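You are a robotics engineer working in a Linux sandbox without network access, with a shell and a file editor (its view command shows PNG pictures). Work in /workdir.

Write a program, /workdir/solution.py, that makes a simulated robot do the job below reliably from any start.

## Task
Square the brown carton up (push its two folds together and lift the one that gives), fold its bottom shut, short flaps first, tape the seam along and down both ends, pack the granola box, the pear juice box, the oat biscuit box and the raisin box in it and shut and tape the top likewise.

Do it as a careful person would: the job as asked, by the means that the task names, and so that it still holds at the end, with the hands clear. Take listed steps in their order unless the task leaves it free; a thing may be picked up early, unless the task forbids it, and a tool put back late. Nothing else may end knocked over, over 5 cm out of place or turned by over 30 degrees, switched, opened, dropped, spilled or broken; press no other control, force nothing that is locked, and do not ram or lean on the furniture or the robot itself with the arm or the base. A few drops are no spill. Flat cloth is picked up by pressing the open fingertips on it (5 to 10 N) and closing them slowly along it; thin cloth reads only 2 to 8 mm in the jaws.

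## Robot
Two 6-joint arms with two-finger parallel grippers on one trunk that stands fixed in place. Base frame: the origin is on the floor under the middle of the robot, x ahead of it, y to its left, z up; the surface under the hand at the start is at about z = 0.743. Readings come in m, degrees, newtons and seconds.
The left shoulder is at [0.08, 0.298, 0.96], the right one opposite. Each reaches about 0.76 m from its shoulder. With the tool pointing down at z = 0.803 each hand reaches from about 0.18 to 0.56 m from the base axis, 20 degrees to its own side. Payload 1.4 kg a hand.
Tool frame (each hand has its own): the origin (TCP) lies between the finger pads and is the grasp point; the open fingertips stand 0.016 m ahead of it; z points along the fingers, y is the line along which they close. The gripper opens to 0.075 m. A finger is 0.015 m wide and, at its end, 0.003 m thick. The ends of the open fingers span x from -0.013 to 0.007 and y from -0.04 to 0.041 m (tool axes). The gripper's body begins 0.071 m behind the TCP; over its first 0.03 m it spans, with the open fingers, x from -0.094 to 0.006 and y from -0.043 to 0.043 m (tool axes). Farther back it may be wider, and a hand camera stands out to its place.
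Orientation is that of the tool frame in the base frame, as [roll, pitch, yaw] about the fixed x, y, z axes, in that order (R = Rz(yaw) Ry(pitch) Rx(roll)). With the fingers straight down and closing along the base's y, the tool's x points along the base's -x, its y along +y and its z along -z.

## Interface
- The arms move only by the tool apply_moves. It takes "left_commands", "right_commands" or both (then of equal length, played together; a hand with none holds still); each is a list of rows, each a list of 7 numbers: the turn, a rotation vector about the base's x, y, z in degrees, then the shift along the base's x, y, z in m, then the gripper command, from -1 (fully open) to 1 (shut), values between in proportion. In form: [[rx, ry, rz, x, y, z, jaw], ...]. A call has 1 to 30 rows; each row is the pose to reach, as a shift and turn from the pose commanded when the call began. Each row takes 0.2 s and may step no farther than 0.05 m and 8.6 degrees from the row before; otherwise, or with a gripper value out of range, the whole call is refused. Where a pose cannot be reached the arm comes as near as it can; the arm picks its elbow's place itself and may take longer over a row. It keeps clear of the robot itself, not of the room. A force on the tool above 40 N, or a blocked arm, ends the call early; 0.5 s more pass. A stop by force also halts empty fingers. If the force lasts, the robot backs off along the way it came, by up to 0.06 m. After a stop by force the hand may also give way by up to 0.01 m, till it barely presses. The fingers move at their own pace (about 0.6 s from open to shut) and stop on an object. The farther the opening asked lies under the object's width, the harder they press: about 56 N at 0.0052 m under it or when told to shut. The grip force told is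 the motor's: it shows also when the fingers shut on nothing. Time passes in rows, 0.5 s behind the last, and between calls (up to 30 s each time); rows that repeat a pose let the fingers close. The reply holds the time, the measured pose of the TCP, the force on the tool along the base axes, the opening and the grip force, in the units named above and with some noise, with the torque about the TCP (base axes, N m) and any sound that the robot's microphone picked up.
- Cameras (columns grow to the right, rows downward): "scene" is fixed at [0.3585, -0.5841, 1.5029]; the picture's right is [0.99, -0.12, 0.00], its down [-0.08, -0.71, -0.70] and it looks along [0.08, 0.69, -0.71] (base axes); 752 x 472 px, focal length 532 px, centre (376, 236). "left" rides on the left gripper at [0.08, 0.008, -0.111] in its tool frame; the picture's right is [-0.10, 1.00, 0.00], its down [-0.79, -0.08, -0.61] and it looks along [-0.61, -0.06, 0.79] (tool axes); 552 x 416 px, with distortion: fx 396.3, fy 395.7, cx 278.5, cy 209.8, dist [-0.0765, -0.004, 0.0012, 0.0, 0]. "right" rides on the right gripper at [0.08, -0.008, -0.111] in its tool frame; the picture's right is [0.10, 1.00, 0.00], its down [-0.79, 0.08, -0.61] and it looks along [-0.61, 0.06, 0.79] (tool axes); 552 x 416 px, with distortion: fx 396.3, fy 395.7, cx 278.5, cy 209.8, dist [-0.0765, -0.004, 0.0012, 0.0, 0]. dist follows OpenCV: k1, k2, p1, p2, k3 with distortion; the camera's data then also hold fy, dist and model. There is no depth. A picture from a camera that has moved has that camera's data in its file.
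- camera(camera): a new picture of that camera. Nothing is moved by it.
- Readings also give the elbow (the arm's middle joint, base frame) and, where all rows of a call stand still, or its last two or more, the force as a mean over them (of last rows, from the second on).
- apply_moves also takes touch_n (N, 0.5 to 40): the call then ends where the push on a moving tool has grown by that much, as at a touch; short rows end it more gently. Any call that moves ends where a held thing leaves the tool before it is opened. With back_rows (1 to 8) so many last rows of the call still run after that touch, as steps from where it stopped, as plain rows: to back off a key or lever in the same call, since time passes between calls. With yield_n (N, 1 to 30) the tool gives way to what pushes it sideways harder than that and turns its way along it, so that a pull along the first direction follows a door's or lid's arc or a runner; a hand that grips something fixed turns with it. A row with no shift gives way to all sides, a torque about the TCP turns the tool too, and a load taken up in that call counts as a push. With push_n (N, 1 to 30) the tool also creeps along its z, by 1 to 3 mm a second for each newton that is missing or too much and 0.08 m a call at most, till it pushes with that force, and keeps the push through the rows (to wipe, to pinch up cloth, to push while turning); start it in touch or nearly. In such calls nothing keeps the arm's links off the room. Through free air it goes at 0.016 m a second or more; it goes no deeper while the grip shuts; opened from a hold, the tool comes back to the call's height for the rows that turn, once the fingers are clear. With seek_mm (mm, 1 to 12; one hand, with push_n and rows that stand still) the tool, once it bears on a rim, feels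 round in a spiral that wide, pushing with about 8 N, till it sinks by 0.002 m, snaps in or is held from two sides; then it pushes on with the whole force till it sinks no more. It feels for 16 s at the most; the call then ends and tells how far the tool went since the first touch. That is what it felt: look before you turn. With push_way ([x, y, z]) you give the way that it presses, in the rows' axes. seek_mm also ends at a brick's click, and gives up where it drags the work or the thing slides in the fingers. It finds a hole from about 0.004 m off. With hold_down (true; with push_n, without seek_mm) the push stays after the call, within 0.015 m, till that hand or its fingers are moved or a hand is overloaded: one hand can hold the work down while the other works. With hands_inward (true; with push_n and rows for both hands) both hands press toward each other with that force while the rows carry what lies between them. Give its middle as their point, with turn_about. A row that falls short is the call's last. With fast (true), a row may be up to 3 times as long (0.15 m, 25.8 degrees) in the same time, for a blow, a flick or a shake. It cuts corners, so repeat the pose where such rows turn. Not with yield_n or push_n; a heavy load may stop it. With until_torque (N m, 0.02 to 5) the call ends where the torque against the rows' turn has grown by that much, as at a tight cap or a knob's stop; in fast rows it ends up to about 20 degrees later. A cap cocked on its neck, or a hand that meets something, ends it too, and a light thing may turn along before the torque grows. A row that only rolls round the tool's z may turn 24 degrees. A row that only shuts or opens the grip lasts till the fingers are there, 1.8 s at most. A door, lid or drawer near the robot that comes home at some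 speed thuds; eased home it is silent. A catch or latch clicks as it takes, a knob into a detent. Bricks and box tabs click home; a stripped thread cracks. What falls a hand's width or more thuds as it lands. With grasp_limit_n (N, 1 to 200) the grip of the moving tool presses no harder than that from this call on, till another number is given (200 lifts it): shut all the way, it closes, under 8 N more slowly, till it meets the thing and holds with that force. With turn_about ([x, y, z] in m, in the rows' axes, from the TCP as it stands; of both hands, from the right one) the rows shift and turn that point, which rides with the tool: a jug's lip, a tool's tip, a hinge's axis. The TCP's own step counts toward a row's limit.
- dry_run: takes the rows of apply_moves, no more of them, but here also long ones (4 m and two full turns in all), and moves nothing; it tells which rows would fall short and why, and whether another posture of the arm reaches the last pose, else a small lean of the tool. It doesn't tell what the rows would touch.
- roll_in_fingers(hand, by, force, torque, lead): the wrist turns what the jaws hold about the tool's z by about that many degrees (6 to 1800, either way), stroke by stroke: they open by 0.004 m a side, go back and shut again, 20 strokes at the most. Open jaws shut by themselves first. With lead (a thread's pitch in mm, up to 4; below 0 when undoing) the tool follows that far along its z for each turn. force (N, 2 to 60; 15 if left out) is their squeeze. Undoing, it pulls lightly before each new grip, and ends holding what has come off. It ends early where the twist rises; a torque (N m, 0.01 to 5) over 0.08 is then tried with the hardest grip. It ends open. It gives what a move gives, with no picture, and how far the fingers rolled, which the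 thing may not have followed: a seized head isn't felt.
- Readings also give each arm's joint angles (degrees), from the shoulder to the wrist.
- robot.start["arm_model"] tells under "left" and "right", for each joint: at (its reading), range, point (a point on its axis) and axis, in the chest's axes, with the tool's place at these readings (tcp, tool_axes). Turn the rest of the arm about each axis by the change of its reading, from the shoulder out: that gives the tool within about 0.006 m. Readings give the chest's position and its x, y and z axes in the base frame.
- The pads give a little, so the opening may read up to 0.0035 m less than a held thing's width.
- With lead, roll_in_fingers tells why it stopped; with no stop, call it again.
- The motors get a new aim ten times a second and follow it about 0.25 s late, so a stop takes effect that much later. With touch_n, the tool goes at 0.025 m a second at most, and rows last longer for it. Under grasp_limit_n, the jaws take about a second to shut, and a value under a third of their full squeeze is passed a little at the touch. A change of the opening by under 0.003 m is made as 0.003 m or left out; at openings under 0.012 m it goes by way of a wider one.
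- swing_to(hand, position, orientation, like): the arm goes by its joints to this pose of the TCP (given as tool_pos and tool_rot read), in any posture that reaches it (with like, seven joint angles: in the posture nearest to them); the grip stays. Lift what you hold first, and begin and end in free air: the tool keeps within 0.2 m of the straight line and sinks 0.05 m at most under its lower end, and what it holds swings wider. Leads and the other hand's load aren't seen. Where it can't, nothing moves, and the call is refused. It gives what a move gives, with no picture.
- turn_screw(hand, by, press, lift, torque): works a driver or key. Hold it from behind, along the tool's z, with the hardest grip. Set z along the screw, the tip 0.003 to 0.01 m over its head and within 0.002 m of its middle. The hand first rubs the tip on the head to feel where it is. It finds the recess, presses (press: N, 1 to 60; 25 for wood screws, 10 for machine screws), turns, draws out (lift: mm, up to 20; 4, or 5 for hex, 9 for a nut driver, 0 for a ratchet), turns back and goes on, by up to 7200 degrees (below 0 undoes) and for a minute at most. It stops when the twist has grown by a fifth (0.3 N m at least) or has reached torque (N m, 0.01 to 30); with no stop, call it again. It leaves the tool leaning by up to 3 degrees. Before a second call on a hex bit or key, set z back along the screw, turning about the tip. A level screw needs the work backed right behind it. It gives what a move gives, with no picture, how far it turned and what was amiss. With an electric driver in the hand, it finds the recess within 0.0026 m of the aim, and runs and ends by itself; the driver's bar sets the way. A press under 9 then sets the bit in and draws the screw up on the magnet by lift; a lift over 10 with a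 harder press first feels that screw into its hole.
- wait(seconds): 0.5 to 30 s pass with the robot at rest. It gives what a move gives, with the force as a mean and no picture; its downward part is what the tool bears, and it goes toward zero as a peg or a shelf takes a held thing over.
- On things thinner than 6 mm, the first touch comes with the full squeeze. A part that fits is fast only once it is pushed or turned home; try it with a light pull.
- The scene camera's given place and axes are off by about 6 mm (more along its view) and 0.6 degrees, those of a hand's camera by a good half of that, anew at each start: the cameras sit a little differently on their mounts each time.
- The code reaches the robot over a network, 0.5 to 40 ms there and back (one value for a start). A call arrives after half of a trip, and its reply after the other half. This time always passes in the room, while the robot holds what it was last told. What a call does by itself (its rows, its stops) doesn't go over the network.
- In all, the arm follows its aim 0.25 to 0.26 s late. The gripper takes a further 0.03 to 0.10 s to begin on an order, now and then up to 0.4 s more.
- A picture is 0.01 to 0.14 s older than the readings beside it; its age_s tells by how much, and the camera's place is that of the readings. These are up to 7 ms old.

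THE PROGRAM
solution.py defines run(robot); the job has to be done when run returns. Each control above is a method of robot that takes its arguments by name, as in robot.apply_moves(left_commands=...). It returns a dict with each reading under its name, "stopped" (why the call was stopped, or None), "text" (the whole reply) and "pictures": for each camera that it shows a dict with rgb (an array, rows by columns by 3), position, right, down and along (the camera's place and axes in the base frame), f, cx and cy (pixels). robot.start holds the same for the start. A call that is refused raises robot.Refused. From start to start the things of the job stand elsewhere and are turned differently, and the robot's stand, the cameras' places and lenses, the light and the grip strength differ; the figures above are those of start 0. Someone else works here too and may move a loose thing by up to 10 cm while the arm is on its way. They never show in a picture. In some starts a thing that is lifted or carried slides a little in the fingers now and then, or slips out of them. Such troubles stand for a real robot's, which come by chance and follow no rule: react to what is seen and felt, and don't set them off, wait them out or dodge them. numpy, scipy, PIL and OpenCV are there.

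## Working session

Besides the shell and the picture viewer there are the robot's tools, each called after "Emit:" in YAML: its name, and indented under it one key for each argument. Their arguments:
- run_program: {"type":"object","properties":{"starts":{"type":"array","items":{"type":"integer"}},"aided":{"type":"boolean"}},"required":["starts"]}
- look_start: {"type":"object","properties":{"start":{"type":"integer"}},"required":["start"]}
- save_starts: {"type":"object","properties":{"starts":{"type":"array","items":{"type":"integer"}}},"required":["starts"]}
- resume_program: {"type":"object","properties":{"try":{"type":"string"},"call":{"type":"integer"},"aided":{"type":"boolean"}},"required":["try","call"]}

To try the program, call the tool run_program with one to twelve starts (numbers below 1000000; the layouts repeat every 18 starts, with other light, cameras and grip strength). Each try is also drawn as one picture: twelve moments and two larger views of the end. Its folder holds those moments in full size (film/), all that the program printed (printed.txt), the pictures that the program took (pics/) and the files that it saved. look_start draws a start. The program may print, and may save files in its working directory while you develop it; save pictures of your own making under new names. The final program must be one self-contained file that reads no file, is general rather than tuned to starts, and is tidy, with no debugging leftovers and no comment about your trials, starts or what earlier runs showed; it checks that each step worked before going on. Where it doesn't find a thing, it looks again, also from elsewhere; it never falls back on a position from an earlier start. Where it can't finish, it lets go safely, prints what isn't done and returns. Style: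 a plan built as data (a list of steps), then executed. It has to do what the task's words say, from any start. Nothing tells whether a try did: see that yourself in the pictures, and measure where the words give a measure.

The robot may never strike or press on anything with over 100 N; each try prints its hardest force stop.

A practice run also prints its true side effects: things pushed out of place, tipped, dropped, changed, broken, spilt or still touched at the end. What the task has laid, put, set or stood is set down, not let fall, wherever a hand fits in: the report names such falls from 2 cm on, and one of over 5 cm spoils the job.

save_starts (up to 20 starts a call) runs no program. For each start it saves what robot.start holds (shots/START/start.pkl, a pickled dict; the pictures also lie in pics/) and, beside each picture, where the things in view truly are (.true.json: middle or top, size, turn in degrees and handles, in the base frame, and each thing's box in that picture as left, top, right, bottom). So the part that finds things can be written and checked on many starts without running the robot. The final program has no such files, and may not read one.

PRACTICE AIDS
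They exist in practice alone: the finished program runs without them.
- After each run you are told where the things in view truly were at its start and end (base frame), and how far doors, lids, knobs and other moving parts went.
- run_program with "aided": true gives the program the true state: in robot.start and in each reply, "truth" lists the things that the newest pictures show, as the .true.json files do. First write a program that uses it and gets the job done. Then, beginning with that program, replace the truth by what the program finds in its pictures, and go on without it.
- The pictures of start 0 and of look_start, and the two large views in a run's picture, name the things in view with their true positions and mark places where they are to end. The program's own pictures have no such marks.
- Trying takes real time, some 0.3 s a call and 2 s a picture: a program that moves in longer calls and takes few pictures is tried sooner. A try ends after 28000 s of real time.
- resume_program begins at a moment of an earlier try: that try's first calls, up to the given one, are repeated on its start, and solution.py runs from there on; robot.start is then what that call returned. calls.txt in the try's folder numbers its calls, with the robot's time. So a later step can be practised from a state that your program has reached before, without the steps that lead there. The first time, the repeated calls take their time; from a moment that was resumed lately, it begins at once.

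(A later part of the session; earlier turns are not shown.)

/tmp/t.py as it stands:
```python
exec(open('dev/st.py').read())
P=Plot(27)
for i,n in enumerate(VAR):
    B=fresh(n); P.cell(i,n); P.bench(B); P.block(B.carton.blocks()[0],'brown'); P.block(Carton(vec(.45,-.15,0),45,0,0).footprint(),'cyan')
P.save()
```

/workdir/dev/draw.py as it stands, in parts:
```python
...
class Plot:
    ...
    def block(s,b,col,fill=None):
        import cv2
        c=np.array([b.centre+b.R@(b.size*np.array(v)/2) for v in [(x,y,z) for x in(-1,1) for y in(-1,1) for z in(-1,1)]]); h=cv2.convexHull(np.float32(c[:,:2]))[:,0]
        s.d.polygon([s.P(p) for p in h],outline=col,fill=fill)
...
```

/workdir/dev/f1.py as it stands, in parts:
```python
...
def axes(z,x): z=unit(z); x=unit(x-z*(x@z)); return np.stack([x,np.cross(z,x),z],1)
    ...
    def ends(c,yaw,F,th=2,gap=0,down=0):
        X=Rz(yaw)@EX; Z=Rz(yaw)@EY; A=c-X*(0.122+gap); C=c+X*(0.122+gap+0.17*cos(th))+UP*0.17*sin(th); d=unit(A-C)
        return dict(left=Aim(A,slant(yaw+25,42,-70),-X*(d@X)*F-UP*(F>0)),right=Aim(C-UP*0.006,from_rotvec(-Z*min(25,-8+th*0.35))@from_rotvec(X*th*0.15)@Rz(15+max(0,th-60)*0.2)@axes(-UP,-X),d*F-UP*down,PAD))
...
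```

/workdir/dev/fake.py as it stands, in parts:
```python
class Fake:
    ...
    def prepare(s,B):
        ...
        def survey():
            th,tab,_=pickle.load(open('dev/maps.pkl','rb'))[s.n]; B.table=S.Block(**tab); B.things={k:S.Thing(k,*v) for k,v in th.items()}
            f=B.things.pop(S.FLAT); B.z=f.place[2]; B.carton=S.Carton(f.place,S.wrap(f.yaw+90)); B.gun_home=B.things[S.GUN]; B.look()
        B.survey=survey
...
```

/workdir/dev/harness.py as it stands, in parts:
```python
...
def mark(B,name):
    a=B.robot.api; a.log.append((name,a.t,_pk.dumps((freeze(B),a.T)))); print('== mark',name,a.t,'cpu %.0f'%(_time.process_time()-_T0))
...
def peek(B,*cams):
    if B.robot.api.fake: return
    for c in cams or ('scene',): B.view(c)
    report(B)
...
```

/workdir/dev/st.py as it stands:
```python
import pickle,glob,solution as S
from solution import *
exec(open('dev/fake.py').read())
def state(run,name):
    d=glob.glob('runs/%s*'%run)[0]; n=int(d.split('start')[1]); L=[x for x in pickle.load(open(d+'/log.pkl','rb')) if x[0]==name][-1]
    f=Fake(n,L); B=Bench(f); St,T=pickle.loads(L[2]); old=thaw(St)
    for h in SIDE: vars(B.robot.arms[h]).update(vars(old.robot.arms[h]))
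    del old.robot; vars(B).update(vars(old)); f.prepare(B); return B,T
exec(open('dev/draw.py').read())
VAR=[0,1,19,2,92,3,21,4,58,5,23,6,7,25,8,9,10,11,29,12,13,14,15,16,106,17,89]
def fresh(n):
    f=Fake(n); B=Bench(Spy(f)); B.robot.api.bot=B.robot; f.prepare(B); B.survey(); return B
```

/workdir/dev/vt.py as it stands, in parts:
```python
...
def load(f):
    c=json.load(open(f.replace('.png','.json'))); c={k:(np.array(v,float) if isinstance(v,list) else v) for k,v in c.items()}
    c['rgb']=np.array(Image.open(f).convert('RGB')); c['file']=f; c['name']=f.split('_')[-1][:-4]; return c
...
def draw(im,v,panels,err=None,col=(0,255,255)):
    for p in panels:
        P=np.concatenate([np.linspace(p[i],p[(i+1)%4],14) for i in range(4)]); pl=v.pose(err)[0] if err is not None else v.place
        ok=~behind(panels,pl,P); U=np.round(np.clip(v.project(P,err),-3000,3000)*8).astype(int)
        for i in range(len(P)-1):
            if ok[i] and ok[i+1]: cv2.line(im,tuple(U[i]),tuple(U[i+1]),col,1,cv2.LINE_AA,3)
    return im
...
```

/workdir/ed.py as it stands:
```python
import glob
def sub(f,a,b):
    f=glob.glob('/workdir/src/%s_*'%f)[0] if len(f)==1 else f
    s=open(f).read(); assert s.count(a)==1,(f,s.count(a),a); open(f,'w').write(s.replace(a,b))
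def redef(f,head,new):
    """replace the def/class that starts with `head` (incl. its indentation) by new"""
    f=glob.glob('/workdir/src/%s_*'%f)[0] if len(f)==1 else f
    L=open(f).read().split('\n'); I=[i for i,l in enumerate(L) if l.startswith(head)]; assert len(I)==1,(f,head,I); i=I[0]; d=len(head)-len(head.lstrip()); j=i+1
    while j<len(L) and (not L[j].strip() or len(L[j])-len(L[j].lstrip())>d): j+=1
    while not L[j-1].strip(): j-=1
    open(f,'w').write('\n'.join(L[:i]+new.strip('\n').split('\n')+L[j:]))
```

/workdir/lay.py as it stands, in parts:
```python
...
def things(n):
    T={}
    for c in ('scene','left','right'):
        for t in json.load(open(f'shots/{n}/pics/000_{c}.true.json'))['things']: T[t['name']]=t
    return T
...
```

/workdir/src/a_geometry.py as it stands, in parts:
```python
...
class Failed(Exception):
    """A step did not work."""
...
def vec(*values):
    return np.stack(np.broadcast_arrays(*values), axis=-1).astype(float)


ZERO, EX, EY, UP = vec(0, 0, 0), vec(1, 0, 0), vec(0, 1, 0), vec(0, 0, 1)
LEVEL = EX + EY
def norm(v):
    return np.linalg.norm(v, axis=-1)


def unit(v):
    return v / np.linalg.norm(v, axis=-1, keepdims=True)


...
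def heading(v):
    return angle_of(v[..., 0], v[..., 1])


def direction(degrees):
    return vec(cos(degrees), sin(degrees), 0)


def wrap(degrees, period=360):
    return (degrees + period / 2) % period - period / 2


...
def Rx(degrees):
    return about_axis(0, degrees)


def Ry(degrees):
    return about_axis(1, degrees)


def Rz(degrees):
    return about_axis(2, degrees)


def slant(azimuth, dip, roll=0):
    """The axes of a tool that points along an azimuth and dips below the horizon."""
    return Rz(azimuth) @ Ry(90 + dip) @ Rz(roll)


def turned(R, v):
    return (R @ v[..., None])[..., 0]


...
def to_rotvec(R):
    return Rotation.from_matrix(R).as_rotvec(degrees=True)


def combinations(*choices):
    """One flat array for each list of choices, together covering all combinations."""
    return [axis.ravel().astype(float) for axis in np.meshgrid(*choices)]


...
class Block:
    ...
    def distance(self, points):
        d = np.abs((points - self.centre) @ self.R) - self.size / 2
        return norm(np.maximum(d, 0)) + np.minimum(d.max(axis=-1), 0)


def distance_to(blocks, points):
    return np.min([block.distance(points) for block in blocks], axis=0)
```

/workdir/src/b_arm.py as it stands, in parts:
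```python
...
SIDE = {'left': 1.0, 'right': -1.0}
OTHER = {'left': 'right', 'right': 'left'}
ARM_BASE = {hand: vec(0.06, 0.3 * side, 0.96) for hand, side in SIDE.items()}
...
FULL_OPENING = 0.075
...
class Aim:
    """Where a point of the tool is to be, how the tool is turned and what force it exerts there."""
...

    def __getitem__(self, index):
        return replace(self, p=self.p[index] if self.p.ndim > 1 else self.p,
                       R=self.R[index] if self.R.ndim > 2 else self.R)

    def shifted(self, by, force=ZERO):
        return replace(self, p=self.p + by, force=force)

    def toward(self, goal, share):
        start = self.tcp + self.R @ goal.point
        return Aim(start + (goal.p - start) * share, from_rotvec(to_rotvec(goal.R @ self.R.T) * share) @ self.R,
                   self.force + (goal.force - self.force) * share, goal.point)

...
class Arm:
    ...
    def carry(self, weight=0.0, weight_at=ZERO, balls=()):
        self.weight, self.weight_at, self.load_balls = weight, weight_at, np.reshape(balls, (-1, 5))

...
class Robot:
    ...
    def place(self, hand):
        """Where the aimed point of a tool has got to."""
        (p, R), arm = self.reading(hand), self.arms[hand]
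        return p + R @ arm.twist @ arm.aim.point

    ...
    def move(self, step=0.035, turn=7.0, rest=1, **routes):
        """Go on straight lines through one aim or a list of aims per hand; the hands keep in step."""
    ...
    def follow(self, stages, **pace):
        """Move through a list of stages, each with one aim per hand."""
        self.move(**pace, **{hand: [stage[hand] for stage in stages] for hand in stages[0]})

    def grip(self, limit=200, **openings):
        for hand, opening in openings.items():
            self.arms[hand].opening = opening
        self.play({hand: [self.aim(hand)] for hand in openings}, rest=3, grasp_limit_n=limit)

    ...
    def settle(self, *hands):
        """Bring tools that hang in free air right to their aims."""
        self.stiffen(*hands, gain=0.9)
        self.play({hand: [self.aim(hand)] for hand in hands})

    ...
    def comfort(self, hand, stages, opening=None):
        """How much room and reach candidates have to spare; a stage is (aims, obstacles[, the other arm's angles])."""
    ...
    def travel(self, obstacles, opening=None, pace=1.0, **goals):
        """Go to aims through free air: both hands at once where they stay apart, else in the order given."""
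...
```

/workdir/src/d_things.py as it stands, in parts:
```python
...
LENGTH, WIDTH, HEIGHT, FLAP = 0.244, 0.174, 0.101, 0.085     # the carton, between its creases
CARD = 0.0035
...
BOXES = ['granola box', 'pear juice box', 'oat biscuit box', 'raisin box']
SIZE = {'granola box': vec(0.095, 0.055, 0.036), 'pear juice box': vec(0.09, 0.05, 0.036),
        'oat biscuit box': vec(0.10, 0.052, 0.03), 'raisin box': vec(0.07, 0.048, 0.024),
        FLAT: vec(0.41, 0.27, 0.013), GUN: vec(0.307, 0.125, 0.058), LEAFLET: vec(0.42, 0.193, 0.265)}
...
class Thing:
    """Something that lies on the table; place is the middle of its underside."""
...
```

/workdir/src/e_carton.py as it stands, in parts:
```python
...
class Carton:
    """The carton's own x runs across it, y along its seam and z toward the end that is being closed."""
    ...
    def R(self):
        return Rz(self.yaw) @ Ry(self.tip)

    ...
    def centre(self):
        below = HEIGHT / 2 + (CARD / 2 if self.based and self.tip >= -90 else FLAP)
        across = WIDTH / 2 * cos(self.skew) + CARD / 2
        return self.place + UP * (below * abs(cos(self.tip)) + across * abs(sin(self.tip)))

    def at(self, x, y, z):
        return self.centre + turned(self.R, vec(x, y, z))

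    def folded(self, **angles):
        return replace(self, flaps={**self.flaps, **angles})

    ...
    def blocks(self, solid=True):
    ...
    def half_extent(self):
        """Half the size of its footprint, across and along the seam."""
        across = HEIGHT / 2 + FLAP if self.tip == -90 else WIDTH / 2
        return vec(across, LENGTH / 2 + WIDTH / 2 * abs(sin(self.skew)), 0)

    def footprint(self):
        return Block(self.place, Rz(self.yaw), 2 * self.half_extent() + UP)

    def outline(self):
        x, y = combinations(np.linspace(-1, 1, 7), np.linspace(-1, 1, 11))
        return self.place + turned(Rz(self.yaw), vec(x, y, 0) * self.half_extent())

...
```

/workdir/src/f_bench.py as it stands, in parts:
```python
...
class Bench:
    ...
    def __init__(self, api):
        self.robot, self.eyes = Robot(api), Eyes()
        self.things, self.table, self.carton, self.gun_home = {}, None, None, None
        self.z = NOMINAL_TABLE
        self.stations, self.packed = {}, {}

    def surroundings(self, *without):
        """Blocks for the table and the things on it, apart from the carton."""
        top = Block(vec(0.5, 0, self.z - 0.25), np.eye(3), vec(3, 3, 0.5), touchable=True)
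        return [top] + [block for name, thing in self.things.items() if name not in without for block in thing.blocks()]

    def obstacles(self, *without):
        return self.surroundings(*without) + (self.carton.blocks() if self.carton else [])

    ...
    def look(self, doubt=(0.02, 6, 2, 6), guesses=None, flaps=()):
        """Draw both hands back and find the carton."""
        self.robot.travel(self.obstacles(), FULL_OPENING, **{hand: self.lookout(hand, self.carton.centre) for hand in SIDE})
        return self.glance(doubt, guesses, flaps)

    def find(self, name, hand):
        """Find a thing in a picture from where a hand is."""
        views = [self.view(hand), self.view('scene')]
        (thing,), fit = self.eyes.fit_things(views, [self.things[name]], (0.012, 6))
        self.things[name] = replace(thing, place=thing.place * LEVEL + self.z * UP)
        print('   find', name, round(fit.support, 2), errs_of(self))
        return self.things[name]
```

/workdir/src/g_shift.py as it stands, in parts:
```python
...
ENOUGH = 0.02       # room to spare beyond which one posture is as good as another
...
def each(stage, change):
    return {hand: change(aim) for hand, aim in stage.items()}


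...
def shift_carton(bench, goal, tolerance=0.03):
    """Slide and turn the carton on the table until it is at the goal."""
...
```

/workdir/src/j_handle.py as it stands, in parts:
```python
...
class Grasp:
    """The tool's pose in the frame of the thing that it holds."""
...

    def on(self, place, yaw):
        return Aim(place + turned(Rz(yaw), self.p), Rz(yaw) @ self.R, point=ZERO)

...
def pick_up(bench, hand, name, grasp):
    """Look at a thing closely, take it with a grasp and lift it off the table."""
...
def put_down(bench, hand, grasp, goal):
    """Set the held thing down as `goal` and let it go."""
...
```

View /workdir/v/a.png

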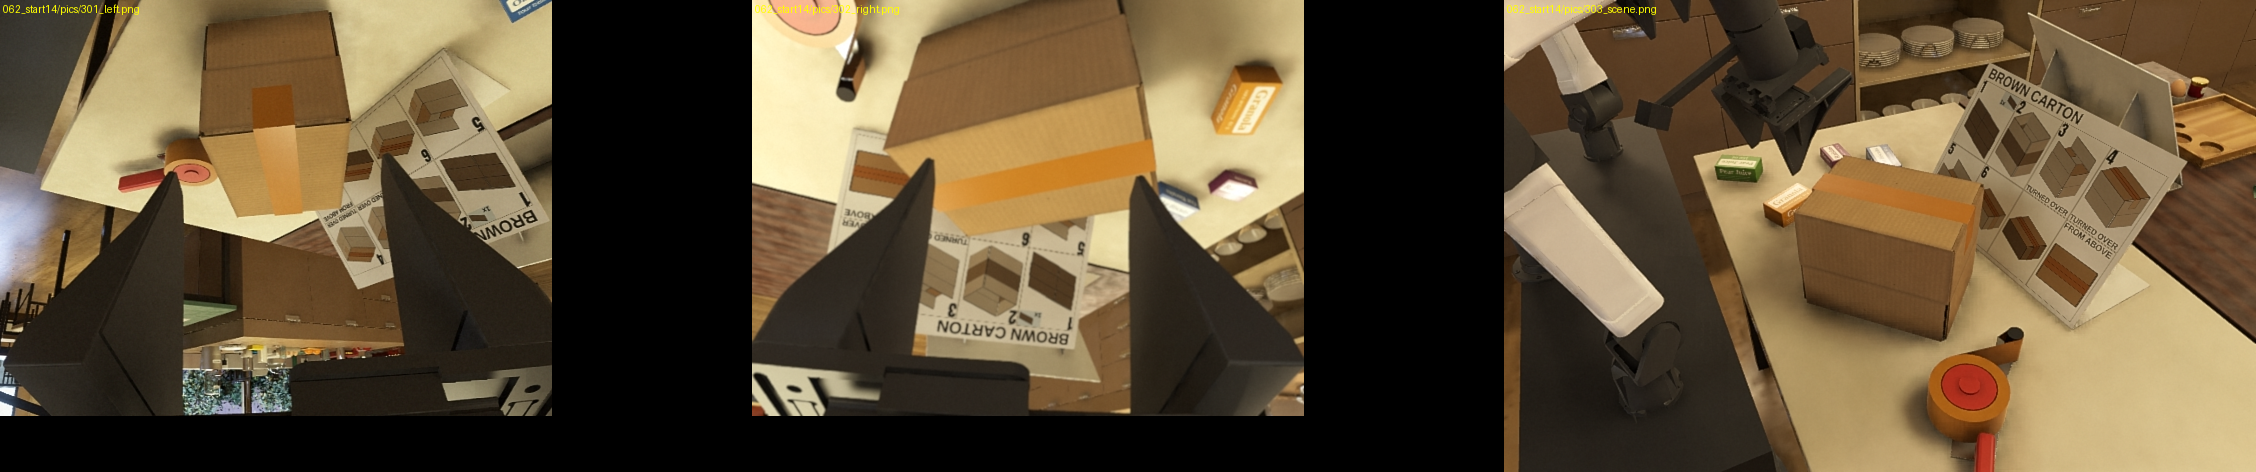

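```bash
cd /workdir && python3 -c "
import pickle; print(list(pickle.load(open('dev/maps.pkl','rb'))))" && sed -i "s/^VAR=.*/VAR=[n for n in pickle.load(open('dev\/maps.pkl','rb')) if n!=24]/" dev/st.py && python3 /tmp/t.py && echo OK
```

```text
[0, 1, 3, 58, 5, 24, 7, 8, 10, 11, 13, 15, 16, 89, 19, 2, 21, 4, 23, 6, 25, 9, 29, 12, 14, 106, 17]Traceback (most recent call last):
  File "/tmp/t.py", line 4, in <module>
    B=fresh(n); P.cell(i,n); P.bench(B); P.block(B.carton.blocks()[0],'brown'); P.block(Carton(vec(.45,-.15,0),45,0,0).footprint(),'cyan')
  File "<string>", line 12, in fresh
  File "<string>", line 11, in survey
KeyError: 'tape gun'
```

```bash
cd /workdir && python3 - <<'E'
from ed import *
sub('dev/fake.py',"B.gun_home=B.things[S.GUN]","B.gun_home=B.things.get(S.GUN)")
sub('dev/st.py',"VAR=[n for n in pickle.load(open('dev/maps.pkl','rb')) if n!=24]","VAR=sorted([n for n in pickle.load(open('dev/maps.pkl','rb')) if n!=24],key=lambda n:(n%18,n))")
E
python3 /tmp/t.py && echo OK
```

```text
OK
```

View /workdir/v/a.png

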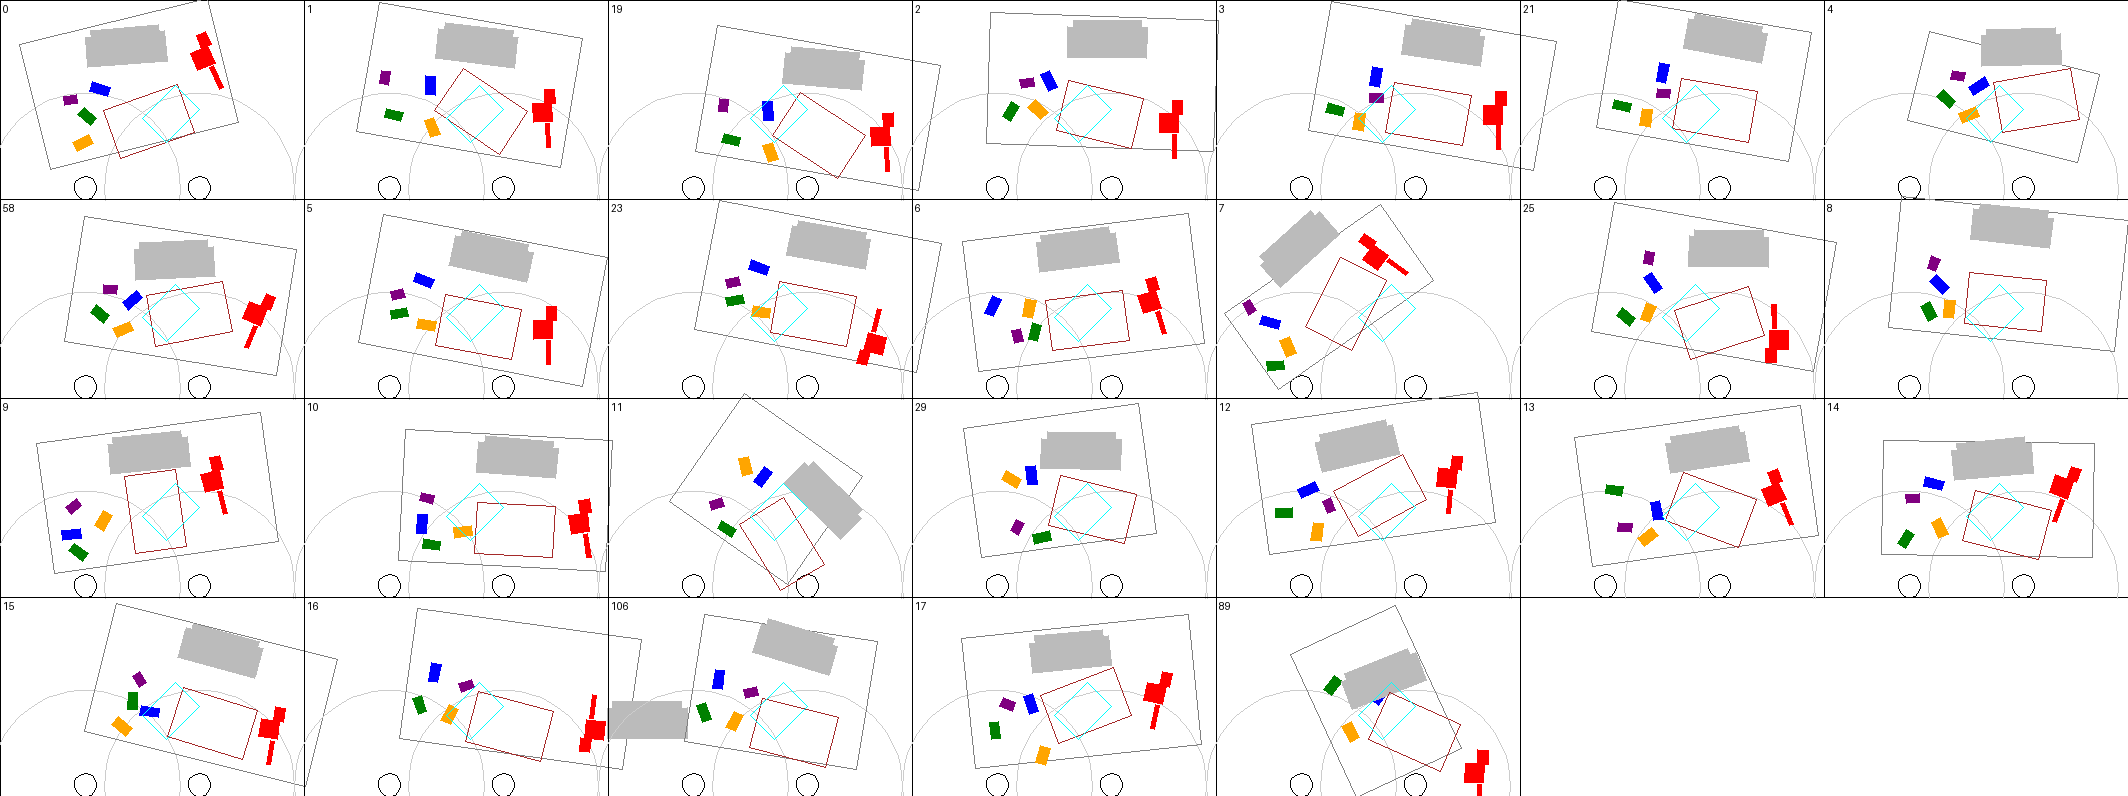

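```bash
cd /workdir && cat > /tmp/t.py <<'E'
exec(open('dev/st.py').read())
B=fresh(14); B.things={}; r=B.robot
def hold(c0,t0,t1):
    gam,pit,roll=combinations((5,12,20,30,40,50),range(0,360,10),(-90,90)); out=[]
    for h,s in SIDE.items():
        tests=[]
        for k in np.linspace(0,1,9):
            c=replace(c0,tip=t0+(t1-t0)*k); c=replace(c,tip=wrap(c.tip+1e-6)-1e-6)
            z=B.z+(0.052 if abs(c.tip)<1 else .135 if abs(c.tip)>179 else .089 if k in(0,1) else .15)
            c=replace(c,place=c.place+(z-c.centre[2])*UP)
            tests.append((Aim(c.at(0,s*.124,.013),Rz(c.yaw)@Ry(pit+c.tip)@Rx(s*(90-gam))@Rz(roll)),B.surroundings()+c.blocks()[:1]))
        sp=r.comfort(h,tests,.075); i=sp.argmax(); out.append('%.3f g%d p%d r%d'%(sp[i],gam[i],pit[i],roll[i]))
    return out
for x,y,yaw in [(.42,-.06,0),(.42,0,0),(.36,0,0),(.46,0,0),(.45,-.15,0),(.45,-.15,45),(.42,-.06,20),(.42,-.06,-15)]:
    c=Carton(vec(x,y,B.z),yaw,-180,0,True)
    print(x,y,yaw,hold(c,-180,0),hold(c,-180,-90),hold(c,-90,0))
E
python3 /tmp/t.py
```

```text
0.42 -0.06 0 ['-0.027 g12 p260 r-90', '-0.054 g12 p270 r90'] ['0.027 g20 p310 r90', '0.031 g30 p290 r90'] ['0.025 g30 p220 r90', '0.026 g30 p200 r90']
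0.42 0 0 ['-0.031 g5 p260 r-90', '-0.031 g5 p260 r90'] ['0.031 g30 p300 r-90', '0.031 g30 p300 r90'] ['0.030 g40 p210 r-90', '0.030 g40 p210 r90']
0.36 0 0 ['-0.026 g5 p270 r-90', '-0.026 g5 p270 r90'] ['0.031 g30 p300 r-90', '0.031 g30 p300 r90'] ['0.029 g40 p220 r-90', '0.029 g40 p220 r90']
0.46 0 0 ['-0.040 g5 p250 r-90', '-0.040 g5 p250 r90'] ['0.031 g30 p290 r-90', '0.031 g30 p290 r90'] ['0.027 g40 p210 r-90', '0.027 g40 p210 r90']
0.45 -0.15 0 ['-0.002 g5 p280 r90', '-0.091 g5 p310 r90'] ['0.028 g20 p300 r90', '0.028 g40 p280 r90'] ['0.025 g30 p220 r90', '0.027 g40 p190 r90']
0.45 -0.15 45 ['-0.004 g50 p270 r90', '-0.165 g50 p190 r-90'] ['0.025 g30 p330 r90', '-0.114 g50 p270 r-90'] ['0.025 g30 p240 r90', '-0.114 g50 p180 r-90']
0.42 -0.06 20 ['-0.063 g5 p300 r90', '-0.110 g40 p250 r90'] ['0.028 g20 p330 r90', '0.010 g50 p280 r90'] ['0.025 g30 p230 r90', '0.011 g50 p190 r90']
0.42 -0.06 -15 ['-0.084 g30 p240 r-90', '-0.032 g5 p270 r90'] ['0.031 g30 p280 r-90', '0.031 g30 p310 r90'] ['0.021 g30 p190 r-90', '0.029 g40 p230 r90']
```

```bash
cd /workdir && cat > /tmp/t.py <<'E'
exec(open('dev/st.py').read())
B=fresh(14); B.things={}; r=B.robot
HAND_MIDDLE = vec(0.008, 0, -0.1)
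lean, off = combinations(range(-35, 56, 5), (-0.015, 0, 0.015))
def slot(c,h,name,x,y):
    g=Grasp(vec(off, 0, max(SIZE[name][2] - 0.008, 0.021)), Ry(180 - lean)); o=[]
    for turn in(-90,90):
        f=g.on(c.at(x,y,-HEIGHT/2+.005),c.yaw+turn); ob=c.blocks(False); X=c.R[:,0]
        above=Aim(c.at(0,0,HEIGHT/2+FLAP+0.16), Rz(c.yaw+turn) @ Ry(160), point=HAND_MIDDLE)
        sp=r.comfort(h,[(f,[]),(f.shifted(.048*UP),[]),(f.shifted(-x*X),ob),(f.shifted(.048*UP-x*X),ob),(above,[])],.06); i=sp.argmax(); o.append((sp[i],lean[i],off[i]*1000,turn))
    return '%4.0f l%3d o%3d'%(max(o)[0]*1000,*max(o)[1:3])
for fl in(0,-35):
  for h,x,y,yaw in [('left',*a) for a in [(.42,-.06,0),(.42,0,0),(.36,0,0),(.36,-.06,0),(.36,-.06,45),(.42,0,45),(.42,-.06,45),(.45,.05,0),(.45,.1,0),(.42,-.02,-20),(.40,-.1,45)]]+[('right',.45,-.15,0),('right',.42,-.06,0)]:
    c=Carton(vec(x,y,B.z),yaw,0,0,True).folded(left=fl,right=fl); s=SIDE[h]
    print(fl,h[0],x,y,yaw,'r %.2f'%norm((c.place-ARM_BASE[h])*LEVEL),[slot(c,h,n,a,b*s) for n,a,b in zip(BOXES,(.036,-.036,-.036,.036),(-.063,-.066,.047,.037))])
E
python3 /tmp/t.py
```

```text
0 l 0.42 -0.06 0 r 0.51 [' -53 l 10 o-15', ' -53 l  5 o-15', ' -53 l-25 o-15', ' -53 l-15 o-15']
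0 l 0.42 0 0 r 0.47 [' -12 l 10 o-15', ' -12 l  0 o-15', ' -12 l-25 o-15', ' -12 l-15 o-15']
0 l 0.36 0 0 r 0.42 ['  24 l 45 o 15', '  24 l 45 o 15', '  14 l-15 o 15', '  12 l-10 o 15']
0 l 0.36 -0.06 0 r 0.47 [' -12 l 10 o-15', ' -12 l  5 o-15', ' -12 l-20 o-15', ' -12 l-10 o-15']
0 l 0.36 -0.06 45 r 0.47 [' -12 l 10 o-15', ' -12 l 10 o-15', ' -12 l-15 o-15', ' -12 l-15 o-15']
0 l 0.42 0 45 r 0.47 [' -12 l 10 o-15', ' -12 l 10 o-15', ' -12 l-15 o-15', ' -12 l-15 o-15']
0 l 0.42 -0.06 45 r 0.51 [' -53 l 10 o-15', ' -53 l 10 o-15', ' -53 l-20 o-15', ' -53 l-15 o-15']
0 l 0.45 0.05 0 r 0.46 [' -16 l  5 o-15', ' -16 l -5 o-15', ' -16 l-30 o-15', ' -16 l-20 o-15']
0 l 0.45 0.1 0 r 0.44 ['   7 l 20 o-15', '   7 l 20 o-15', '   7 l-30 o-15', '   7 l-25 o-15']
0 l 0.42 -0.02 -20 r 0.48 [' -25 l  5 o-15', ' -25 l-10 o-15', ' -25 l-35 o-15', ' -25 l-25 o-15']
0 l 0.4 -0.1 45 r 0.52 [' -69 l 10 o-15', ' -69 l 10 o-15', ' -69 l-20 o-15', ' -69 l-15 o-15']
0 r 0.45 -0.15 0 r 0.42 ['  13 l 25 o-15', '  13 l 25 o-15', '  13 l-15 o 15', '  12 l-25 o-15']
0 r 0.42 -0.06 0 r 0.43 ['  14 l 25 o-15', '  14 l 25 o-15', '  14 l-15 o 15', '  12 l-10 o 15']
-35 l 0.42 -0.06 0 r 0.51 [' -53 l 10 o-15', ' -53 l  5 o-15', ' -53 l-25 o-15', ' -53 l-15 o-15']
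-35 l 0.42 0 0 r 0.47 [' -12 l 10 o-15', ' -12 l  0 o-15', ' -12 l-25 o-15', ' -12 l-15 o-15']
-35 l 0.36 0 0 r 0.42 ['  24 l 20 o-15', '  24 l 20 o-15', '  24 l-20 o-15', '  24 l-15 o-15']
-35 l 0.36 -0.06 0 r 0.47 [' -12 l 10 o-15', ' -12 l  5 o-15', ' -12 l-20 o-15', ' -12 l-10 o-15']
-35 l 0.36 -0.06 45 r 0.47 [' -12 l 10 o-15', ' -12 l 10 o-15', ' -12 l-15 o-15', ' -12 l-15 o-15']
-35 l 0.42 0 45 r 0.47 [' -12 l 10 o-15', ' -12 l 10 o-15', ' -12 l-15 o-15', ' -12 l-15 o-15']
-35 l 0.42 -0.06 45 r 0.51 [' -53 l 10 o-15', ' -53 l 10 o-15', ' -53 l-20 o-15', ' -53 l-15 o-15']
-35 l 0.45 0.05 0 r 0.46 [' -16 l  5 o-15', ' -16 l -5 o-15', ' -16 l-30 o-15', ' -16 l-20 o-15']
-35 l 0.45 0.1 0 r 0.44 ['   7 l 10 o-15', '   7 l 15 o-15', '   7 l-35 o-15', '   7 l-25 o-15']
-35 l 0.42 -0.02 -20 r 0.48 [' -25 l  5 o-15', ' -25 l-10 o-15', ' -25 l-35 o-15', ' -25 l-25 o-15']
-35 l 0.4 -0.1 45 r 0.52 [' -69 l 10 o-15', ' -69 l 10 o-15', ' -69 l-20 o-15', ' -69 l-15 o-15']
-35 r 0.45 -0.15 0 r 0.42 ['  13 l 15 o-15', '  13 l 15 o-15', '  13 l-35 o-15', '  13 l-30 o-15']
-35 r 0.42 -0.06 0 r 0.43 ['  14 l 15 o-15', '  14 l 15 o-15', '  14 l-30 o-15', '  14 l-20 o-15']
```

```bash
cd /workdir && sed -i 's/,(above,\[\])\]/]/' /tmp/t.py && python3 /tmp/t.py
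```

```text
0 l 0.42 -0.06 0 r 0.51 ['  27 l 45 o 15', '  26 l 45 o 15', '   3 l  5 o-15', '   2 l 10 o-15']
0 l 0.42 0 0 r 0.47 ['  27 l 45 o 15', '  26 l 45 o 15', '  12 l-15 o 15', '   2 l 10 o-15']
0 l 0.36 0 0 r 0.42 ['  27 l 45 o 15', '  26 l 45 o 15', '  14 l-15 o 15', '  12 l-10 o 15']
0 l 0.36 -0.06 0 r 0.47 ['  27 l 45 o 15', '  26 l 45 o 15', '   3 l  5 o-15', '   2 l 10 o-15']
0 l 0.36 -0.06 45 r 0.47 ['  27 l 45 o 15', '  26 l 45 o 15', '   3 l  5 o-15', '   2 l 10 o-15']
0 l 0.42 0 45 r 0.47 ['  27 l 45 o 15', '  26 l 45 o 15', '   3 l  5 o-15', '   2 l 10 o-15']
0 l 0.42 -0.06 45 r 0.51 ['  27 l 45 o 15', '  26 l 45 o 15', '   3 l  5 o-15', '   2 l 10 o-15']
0 l 0.45 0.05 0 r 0.46 ['  27 l 45 o 15', '  26 l 45 o 15', '  14 l-15 o 15', '   3 l  0 o-15']
0 l 0.45 0.1 0 r 0.44 ['  27 l 45 o 15', '  26 l 45 o 15', '  14 l-15 o 15', '  12 l-25 o-15']
0 l 0.42 -0.02 -20 r 0.48 ['  27 l 45 o 15', '  26 l 45 o 15', '  14 l 15 o-15', '  13 l 10 o-15']
0 l 0.4 -0.1 45 r 0.52 ['  27 l 45 o 15', '  26 l 45 o 15', '   3 l  5 o-15', '   2 l 10 o-15']
0 r 0.45 -0.15 0 r 0.42 ['  27 l 45 o 15', '  26 l 45 o 15', '  14 l 15 o-15', '  16 l 25 o 15']
0 r 0.42 -0.06 0 r 0.43 ['  27 l 45 o 15', '  26 l 45 o 15', '  14 l-15 o 15', '  12 l-10 o 15']
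-35 l 0.42 -0.06 0 r 0.51 ['  30 l 40 o 15', '  33 l 40 o 15', '   8 l -5 o  0', '  -2 l 35 o-15']
-35 l 0.42 0 0 r 0.47 ['  30 l 40 o 15', '  33 l 40 o 15', '  28 l-10 o 15', '  15 l -5 o  0']
-35 l 0.36 0 0 r 0.42 ['  30 l 40 o 15', '  33 l 40 o 15', '  35 l-15 o 15', '  33 l-10 o 15']
-35 l 0.36 -0.06 0 r 0.47 ['  30 l 40 o 15', '  33 l 40 o 15', '  21 l-10 o 15', '  15 l -5 o  0']
-35 l 0.36 -0.06 45 r 0.47 ['  30 l 40 o 15', '  33 l 40 o 15', '  20 l -5 o 15', '  21 l -5 o 15']
-35 l 0.42 0 45 r 0.47 ['  30 l 40 o 15', '  33 l 40 o 15', '  20 l-10 o  0', '  16 l -5 o 15']
-35 l 0.42 -0.06 45 r 0.51 ['  30 l 40 o 15', '  33 l 40 o 15', '   7 l  0 o 15', '   3 l -5 o-15']
-35 l 0.45 0.05 0 r 0.46 ['  30 l 40 o 15', '  33 l 40 o 15', '  33 l-10 o 15', '  16 l-10 o-15']
-35 l 0.45 0.1 0 r 0.44 ['  30 l 40 o 15', '  33 l 40 o 15', '  35 l-15 o 15', '  33 l-10 o 15']
-35 l 0.42 -0.02 -20 r 0.48 ['  30 l 40 o 15', '  33 l 40 o 15', '  31 l-10 o 15', '  20 l 10 o-15']
-35 l 0.4 -0.1 45 r 0.52 ['  30 l 40 o 15', '  33 l 40 o 15', '  -1 l 30 o 15', '   2 l  5 o 15']
-35 r 0.45 -0.15 0 r 0.42 ['  30 l 40 o 15', '  33 l 40 o 15', '  35 l-15 o 15', '  34 l-15 o  0']
-35 r 0.42 -0.06 0 r 0.43 ['  30 l 40 o 15', '  33 l 40 o 15', '  35 l-15 o 15', '  33 l-10 o 15']
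```

```bash
cd /workdir
cat > /tmp/e.py <<'E'
from ed import *
sub('f',"        self.stations, self.packed = {}, {}\n",'''        self.packed = {}                           # the boxes in the carton, in the carton's axes

    def imagined(self, *boxes):
        """A copy to try things out on, with no boxes on the table but those given."""
        bench = copy.copy(self)
        bench.robot = copy.copy(self.robot)
        bench.robot.arms = {hand: copy.copy(arm) for hand, arm in self.robot.arms.items()}
        bench.things = {thing.name: thing for thing in (*self.things.values(), *boxes)
                        if thing.name not in BOXES or any(thing is box for box in boxes)}
        return bench

    def loose_boxes(self):
        return sorted((self.things[name] for name in BOXES if name in self.things),
                      key=lambda box: norm(box.place - ARM_BASE['left']))

    def from_edge(self, points):
        """How far inside the table's outline points lie."""
        return np.min(self.table.size[:2] / 2 - np.abs((points - self.table.centre) @ self.table.R)[..., :2], axis=-1)

    def free_round(self, carton):
        """How far a carton stays from the things on the table and from toppling off it."""
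        feet = carton.place + turned(Rz(carton.yaw), direction(np.arange(0, 360, 90)) * vec(0.07, carton.half_extent()[1], 0))
        return min(self.from_edge(feet).min() + 0.01, distance_to(self.surroundings()[1:], carton.outline() + 0.02 * UP).min())
''')
sub('a',"    return np.min([block.distance(points) for block in blocks], axis=0)","    return np.min([block.distance(points) for block in blocks], axis=0, initial=1.0)")
sub('j','''    def on(self, place, yaw):''','''    def __getitem__(self, index):
        return Grasp(self.p[index], self.R[index])

    def on(self, place, yaw):''')
E
python3 /tmp/e.py
cat > src/m_station.py <<'E'


# ---------------------------------------------------------------- making room for a piece of work

def choose_station(bench, usual, room_for):
    """Where a piece of work is best done, and a test for whether a box hinders it there.

    usual is the (x, y, yaw) that suits the arms; room_for(bench, carton) gives the room that the work has to spare.
    """
    carton, bare = bench.carton, bench.imagined()

    def hinders(station, spare, box):
        with_box = bench.imagined(box)
        gaps = [distance_to(box.blocks(), carton.toward(station, k, k).outline() + 0.02 * UP).min() for k in np.linspace(0, 1, 5)]
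        return min(gaps) < min(0.02, gaps[0] - 0.002) or room_for(with_box, station) < min(spare - 0.001, 0.012)

    options = [(0.05 + math.hypot(x, y) + 0.003 * abs(turn),
                replace(carton, place=vec(usual[0] + x, usual[1] + y, bench.z), yaw=usual[2] + turn))
               for x, y, turn in zip(*combinations(np.arange(-3, 5) * 0.03, np.arange(-5, 7) * 0.04, range(-30, 31, 10)))]
    least, best = math.inf, None
    for cost, station in [(0.0, carton)] + sorted(options, key=lambda option: option[0]):
        if cost > least or bare.free_round(station) < (0.005 if station is carton else 0.02):
            continue
        spare = room_for(bare, station)
        cost += 10 * max(0.0, 0.016 - spare)
        if spare > 0 and cost < least:
            test = functools.partial(hinders, station, spare)
            cost += 0.07 * sum(map(test, bench.loose_boxes()))
            if cost < least:
                least, best = cost, (station, test)
    if best is None:
        raise Failed('there is no place on the table for this work')
    return best


def bring_carton(bench, usual, room_for):
    """Bring the carton to where a piece of work can be done, and clear away the boxes that hinder it."""
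    for _ in range(3):
        station, hinders = choose_station(bench, usual, room_for)
        for box in filter(hinders, bench.loose_boxes()):
            move_box(bench, box.name, lambda moved: not hinders(moved))
        shift_carton(bench, station)
        if room_for(bench, bench.carton) > 0:
            return
    raise Failed('there is no room for this work')
E
cat > src/l_boxes.py <<'E'


# ---------------------------------------------------------------- moving the boxes on the table

BOX_LEAN, BOX_OFFSET = combinations((0, 10, 20, 25, 30, 35, 40, 45), (-0.015, 0, 0.015))


def box_grasps(name):
    """Grasps across a box's width, the fingers leaning toward its x."""
    return Grasp(vec(BOX_OFFSET, 0, max(SIZE[name][2] - 0.008, 0.021)), Ry(180 - BOX_LEAN))


def both_ways(box):
    return [box, replace(box, yaw=box.yaw + 180)]


def ease_of_grasps(bench, box):
    return ease_of(bench, 'left', box, box_grasps(box.name))


def free_spots(bench, box, x, y, yaw):
    """How far a box would stay from all other things and from the table's edge at each of many poses."""
    along, across = combinations(np.linspace(-0.5, 0.5, 5), (-0.5, 0, 0.5))
    points = vec(x, y, bench.z + 0.01)[:, None] + turned(Rz(yaw)[..., None, :, :], vec(along, across, 0) * SIZE[box.name])
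    others = bench.surroundings(box.name)[1:] + [bench.carton.footprint()]
    return np.minimum(distance_to(others, points), 3 * bench.from_edge(points)).min(axis=-1)


def drag_box(bench, box):
    """Draw a box to where the left hand can grasp it, with the fingertips of either hand on its top."""
    robot, homeward = bench.robot, heading(ARM_BASE['left'] - box.place)
    dip, roll, swivel = combinations((30, 40, 50, 60), (-70, -35, 0, 35, 70), (-20, 0, 20))
    options = []
    for length, aside in zip(*combinations((0.04, 0.08, 0.12, 0.16, 0.2, 0.25), range(-80, 81, 20))):
        shift = length * direction(homeward + aside)
        x, y, _ = (box.place + np.linspace(0, 1, 8)[:, None] * shift).T
        gaps = free_spots(bench, box, x, y, box.yaw)
        if gaps.min() < min(0.01, gaps[0] - 0.002):
            continue
        goal = replace(box, place=box.place + shift)
        merit = min(max(ease_of_grasps(bench, way).max() for way in both_ways(goal)), ENOUGH) - length / 100
        for hand in SIDE:
            outward = unit((box.place - ARM_BASE[hand]) * LEVEL)
            top = box.at(SIZE[box.name] * (UP - 0.2 * outward @ Rz(box.yaw)))
            aims = Aim(top, slant(heading(outward) + swivel, dip, roll))
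            spare = robot.comfort(hand, [(aims.shifted(by), bench.obstacles(box.name)) for by in (0.04 * UP, ZERO, shift / 2, shift)], 0.0)
            best = np.argmax(np.minimum(spare, ENOUGH) + (dip - np.abs(roll) / 5 - np.abs(swivel)) / 10000)
            if spare[best] > 0.004:
                options.append((merit + min(spare[best], ENOUGH) + dip[best] / 10000, hand, aims[best], shift))
    if not options:
        raise Failed(f'the {box.name} is out of reach')
    _, hand, aim, shift = max(options, key=lambda option: option[0])
    robot.travel(bench.obstacles(), 0.0, **{OTHER[hand]: bench.resting(OTHER[hand]), hand: aim.shifted(0.04 * UP)})
    aim = aim.shifted(confirm(bench, hand, box.name).place - box.place)
    robot.settle(hand)
    robot.move(step=0.008, **{hand: [aim.shifted(0.004 * UP), aim.shifted(-0.002 * UP, -3 * UP)]})
    robot.move(step=0.012, **{hand: aim.shifted(shift - 0.002 * UP, unit(shift) - 3 * UP)})
    robot.move(**{hand: aim.shifted(shift + 0.04 * UP)})
    bench.things[box.name] = replace(box, place=box.place + shift)
    bench.find(box.name, hand)


def move_box(bench, name, suits):
    """Lay a box down clear of the carton and within easy reach of the left hand, where suits(box) holds."""
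    for _ in range(3):
        box = bench.things[name]
        ease = [ease_of_grasps(bench, way) for way in both_ways(box)]
        if np.max(ease) > 0.004:
            break
        drag_box(bench, box)
        if suits(bench.things[name]):
            return
    else:
        raise Failed(f'the {name} cannot be grasped')
    x, y, aside = combinations(np.arange(0.2, 0.72, 0.025), np.arange(-0.15, 0.7, 0.025), range(-60, 91, 30))
    reach = vec(x, y, 0) - ARM_BASE['left'] * LEVEL
    gaps = free_spots(bench, box, x, y, heading(reach) + aside)
    merit = (3 * np.minimum(gaps, 0.05) + np.minimum(y, 0.27) - np.maximum(np.abs(norm(reach) - 0.42), 0.08)
             - np.abs(aside) / 2000 - 0.1 * norm(vec(x, y, bench.z) - box.place))
    for i in [i for i in np.argsort(-merit) if gaps[i] > 0.02][:300]:
        goal = Thing(name, vec(x[i], y[i], bench.z), heading(reach[i]) + aside[i])
        spare = np.minimum(ease, ease_of_grasps(bench, goal) - 0.005)
        if spare.max() > 0.004 and suits(goal):
            way, best = np.unravel_index(np.argmax(np.minimum(spare, ENOUGH) - np.abs(BOX_OFFSET) / 5 - BOX_LEAN / 30000), spare.shape)
            bench.things[name] = both_ways(box)[way]
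            pick_up(bench, 'left', name, box_grasps(name)[best])
            put_down(bench, 'left', box_grasps(name)[best], goal)
            return
    raise Failed(f'there is no place for the {name}')
E
cat > src/n_pack.py <<'E'


# ---------------------------------------------------------------- turning the carton over and packing it

def quarter_turn_hold(bench, carton):
    """The room to spare and the hands' aims for tipping the carton on by 90 degrees, open fingertips on its ends."""
    shares, lifts = (0, 0.05, 0.25, 0.5, 0.75, 0.95, 1), (0, 0.015, 0.02, 0.02, 0.02, 0.015, 0)
    path = [replace(carton, place=carton.place + lift * UP, tip=carton.tip + 90 * k, based=carton.tip + 90 * k > -91)
            for k, lift in zip(shares, lifts)]
    cone, pitch, roll = combinations((20, 30, 40, 50, 60), range(80, 161, 10), (-90, 90))
    stages, least = [{} for _ in path], min(map(bench.free_round, (path[0], path[-1])))
    for hand, side in SIDE.items():
        aims = [Aim(c.at(0, side * (LENGTH + CARD) / 2, 0.018),
                    Rz(c.yaw) @ Ry(pitch + 90 * k) @ Rx(side * (90 - cone)) @ Rz(roll), -side * c.R[:, 1])
                for c, k in zip(path, shares)]
        tests = aims[::2] + [aim.shifted(-0.03 * aim.force) for aim in (aims[0], aims[-1])]
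        spare = bench.robot.comfort(hand, [(aim, bench.surroundings()) for aim in tests] + [(aims[0], carton.blocks())], FULL_OPENING)
        best = np.argmax(np.minimum(spare, ENOUGH) - (np.abs(cone - 30) + np.abs(pitch - 120)) / 30000)
        least = min(least, spare[best])
        for stage, aim in zip(stages, aims):
            stage[hand] = aim[best]
    return least, stages


def turn_over(bench):
    """Turn the carton from its open end onto its taped bottom."""
    robot = bench.robot
    while bench.carton.tip < 0:
        bring_carton(bench, (0.42, -0.06, -10), lambda *case: quarter_turn_hold(*case)[0])
        start, stages = bench.carton, quarter_turn_hold(bench, bench.carton)[1]
        robot.travel(bench.obstacles(), FULL_OPENING, **each(stages[0], lambda aim: aim.shifted(-0.03 * aim.force)))
        robot.settle(*SIDE)
        held = [each(stage, lambda aim: replace(aim, force=11 * aim.force)) for stage in stages]
        robot.follow([stages[0], held[0]], step=0.005, rest=2)
        robot.follow(held[1:-1], step=0.015, turn=6, rest=0)
        bench.carton = replace(start, tip=start.tip + 90)
        robot.follow(held[-1:], step=0.005, rest=2)
        peek(bench, 'scene')
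        robot.follow([stages[-1], each(stages[-1], lambda aim: aim.shifted(-0.03 * aim.force))], step=0.012)
        bench.look(guesses=[bench.carton, start])
        if bench.carton.tip == start.tip:
            raise Failed('the carton has not turned')


SLOTS = [(1, -1), (-1, -1), (1, 1), (-1, 1)]          # the corners of the carton's floor, in the order of filling
SWINGS = (0, -12, -24, 12)                            # how the hand may lean across the carton as it comes in


def in_slot(name, slot):
    """A box in a corner of the carton, in the carton's axes."""
    row, end = slot
    return Thing(name, vec(0.04 * row, end * (LENGTH - SIZE[name][0] - 0.022) / 2, 1.5 * CARD - HEIGHT / 2), 90 * end)


def on_table(carton, packed):
    return Thing(packed.name, carton.at(*packed.place), carton.yaw + packed.yaw)


def way_in(carton, box, grasp, swing):
    """Aims that lower a box down the middle of the carton and then bring it into its corner."""
    x, y, _ = box.place
    aims = []
    for aside, back, rise, lean in ((0, 0.014, HEIGHT + FLAP + 0.015, swing), (0, 0.014, 0.13, swing / 3),
                                    (0, 0.008, 0.055, 0), (1, 0.003, 0.047, -175 * x), (1, 0, 0.001, -175 * x)):
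        there = on_table(carton, replace(box, place=box.place + vec(x * (aside - 1), -np.sign(y) * back, rise)))
        aim = grasp.on(there.place, there.yaw)
        aims.append(replace(aim, R=carton.R @ Ry(lean) @ carton.R.T @ aim.R))
    return aims


def ease_of_packing(bench, carton, box):
    """The room to spare on the way in, for each swing and each grasp."""
    inside = carton.blocks(solid=False) + [replace(on_table(carton, other).blocks()[0], touchable=True)
                                           for other in bench.packed.values()]
    return np.array([bench.robot.comfort('left', [(aim, inside) for aim in way_in(carton, box, box_grasps(box.name), swing)], 0.06)
                     for swing in SWINGS])


def room_to_pack(bench, carton):
    bench, spare = bench.imagined(), []
    for slot in SLOTS[len(bench.packed):]:
        box = in_slot(BOXES[0], slot)
        spare.append(ease_of_packing(bench, carton, box).max())
        bench.packed = {**bench.packed, slot: box}
        if spare[-1] < 0:
            break
    return 2 * min(spare)


def pack_a_box(bench):
    """Pack whichever box is the easiest to take."""
    robot = bench.robot
    bring_carton(bench, (0.41, -0.03, -40), room_to_pack)
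    carton, slot = bench.carton, SLOTS[len(bench.packed)]
    inside = {box.name: ease_of_packing(bench, carton, in_slot(box.name, slot)) for box in bench.loose_boxes()}

    def best_grasp(*boxes):
        ways = [way for box in boxes for way in both_ways(box)]
        spare = np.array([np.minimum(ease_of_grasps(bench, way), inside[way.name]) for way in ways])
        awkward = (np.abs(SWINGS)[:, None] + np.abs(BOX_LEAN - 30) - 400 * BOX_OFFSET) / 30000
        way, swing, grasp = np.unravel_index(np.argmax(spare - awkward), spare.shape)
        return (ways[way], box_grasps(ways[way].name)[grasp], SWINGS[swing]) if spare.max() > 0.003 else None

    if not best_grasp(*bench.loose_boxes()):
        move_box(bench, bench.loose_boxes()[0].name, best_grasp)
    box, grasp, swing = best_grasp(*bench.loose_boxes())
    bench.things[box.name] = box
    pick_up(bench, 'left', box.name, grasp)
    goal = in_slot(box.name, slot)
    way = way_in(carton, goal, grasp, swing)
    robot.travel(bench.surroundings(box.name) + carton.blocks(solid=False), pace=0.8, left=way[0])
    robot.settle('left')
    peek(bench, 'scene', 'left')
    robot.move(step=0.015, turn=4, left=way[1:-1])
    robot.settle('left')
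    peek(bench, 'scene', 'left')
    robot.move(step=0.008, rest=2, left=way[-1])
    peek(bench, 'scene', 'left'); print('     ', box.name, grasp.p, to_rotvec(grasp.R), swing, (robot.place('left') - way[-1].p) @ carton.R * 1000)
    if norm(robot.place('left') - way[-1].p) > 0.018:
        raise Failed(f'the {box.name} does not reach the floor of the carton')
    robot.arms['left'].carry()
    bench.packed[box.name] = goal
    del bench.things[box.name]
    robot.grip(left=SIZE[box.name][1] + 0.009)
    robot.move(step=0.02, left=way[-2::-1])
    peek(bench, 'left'); packed_report(bench)
    bench.look()


def pack(bench):
    while bench.loose_boxes():
        pack_a_box(bench)
        mark(bench, 'pack%d' % len(bench.packed))
E
```

```text
(no output)
```

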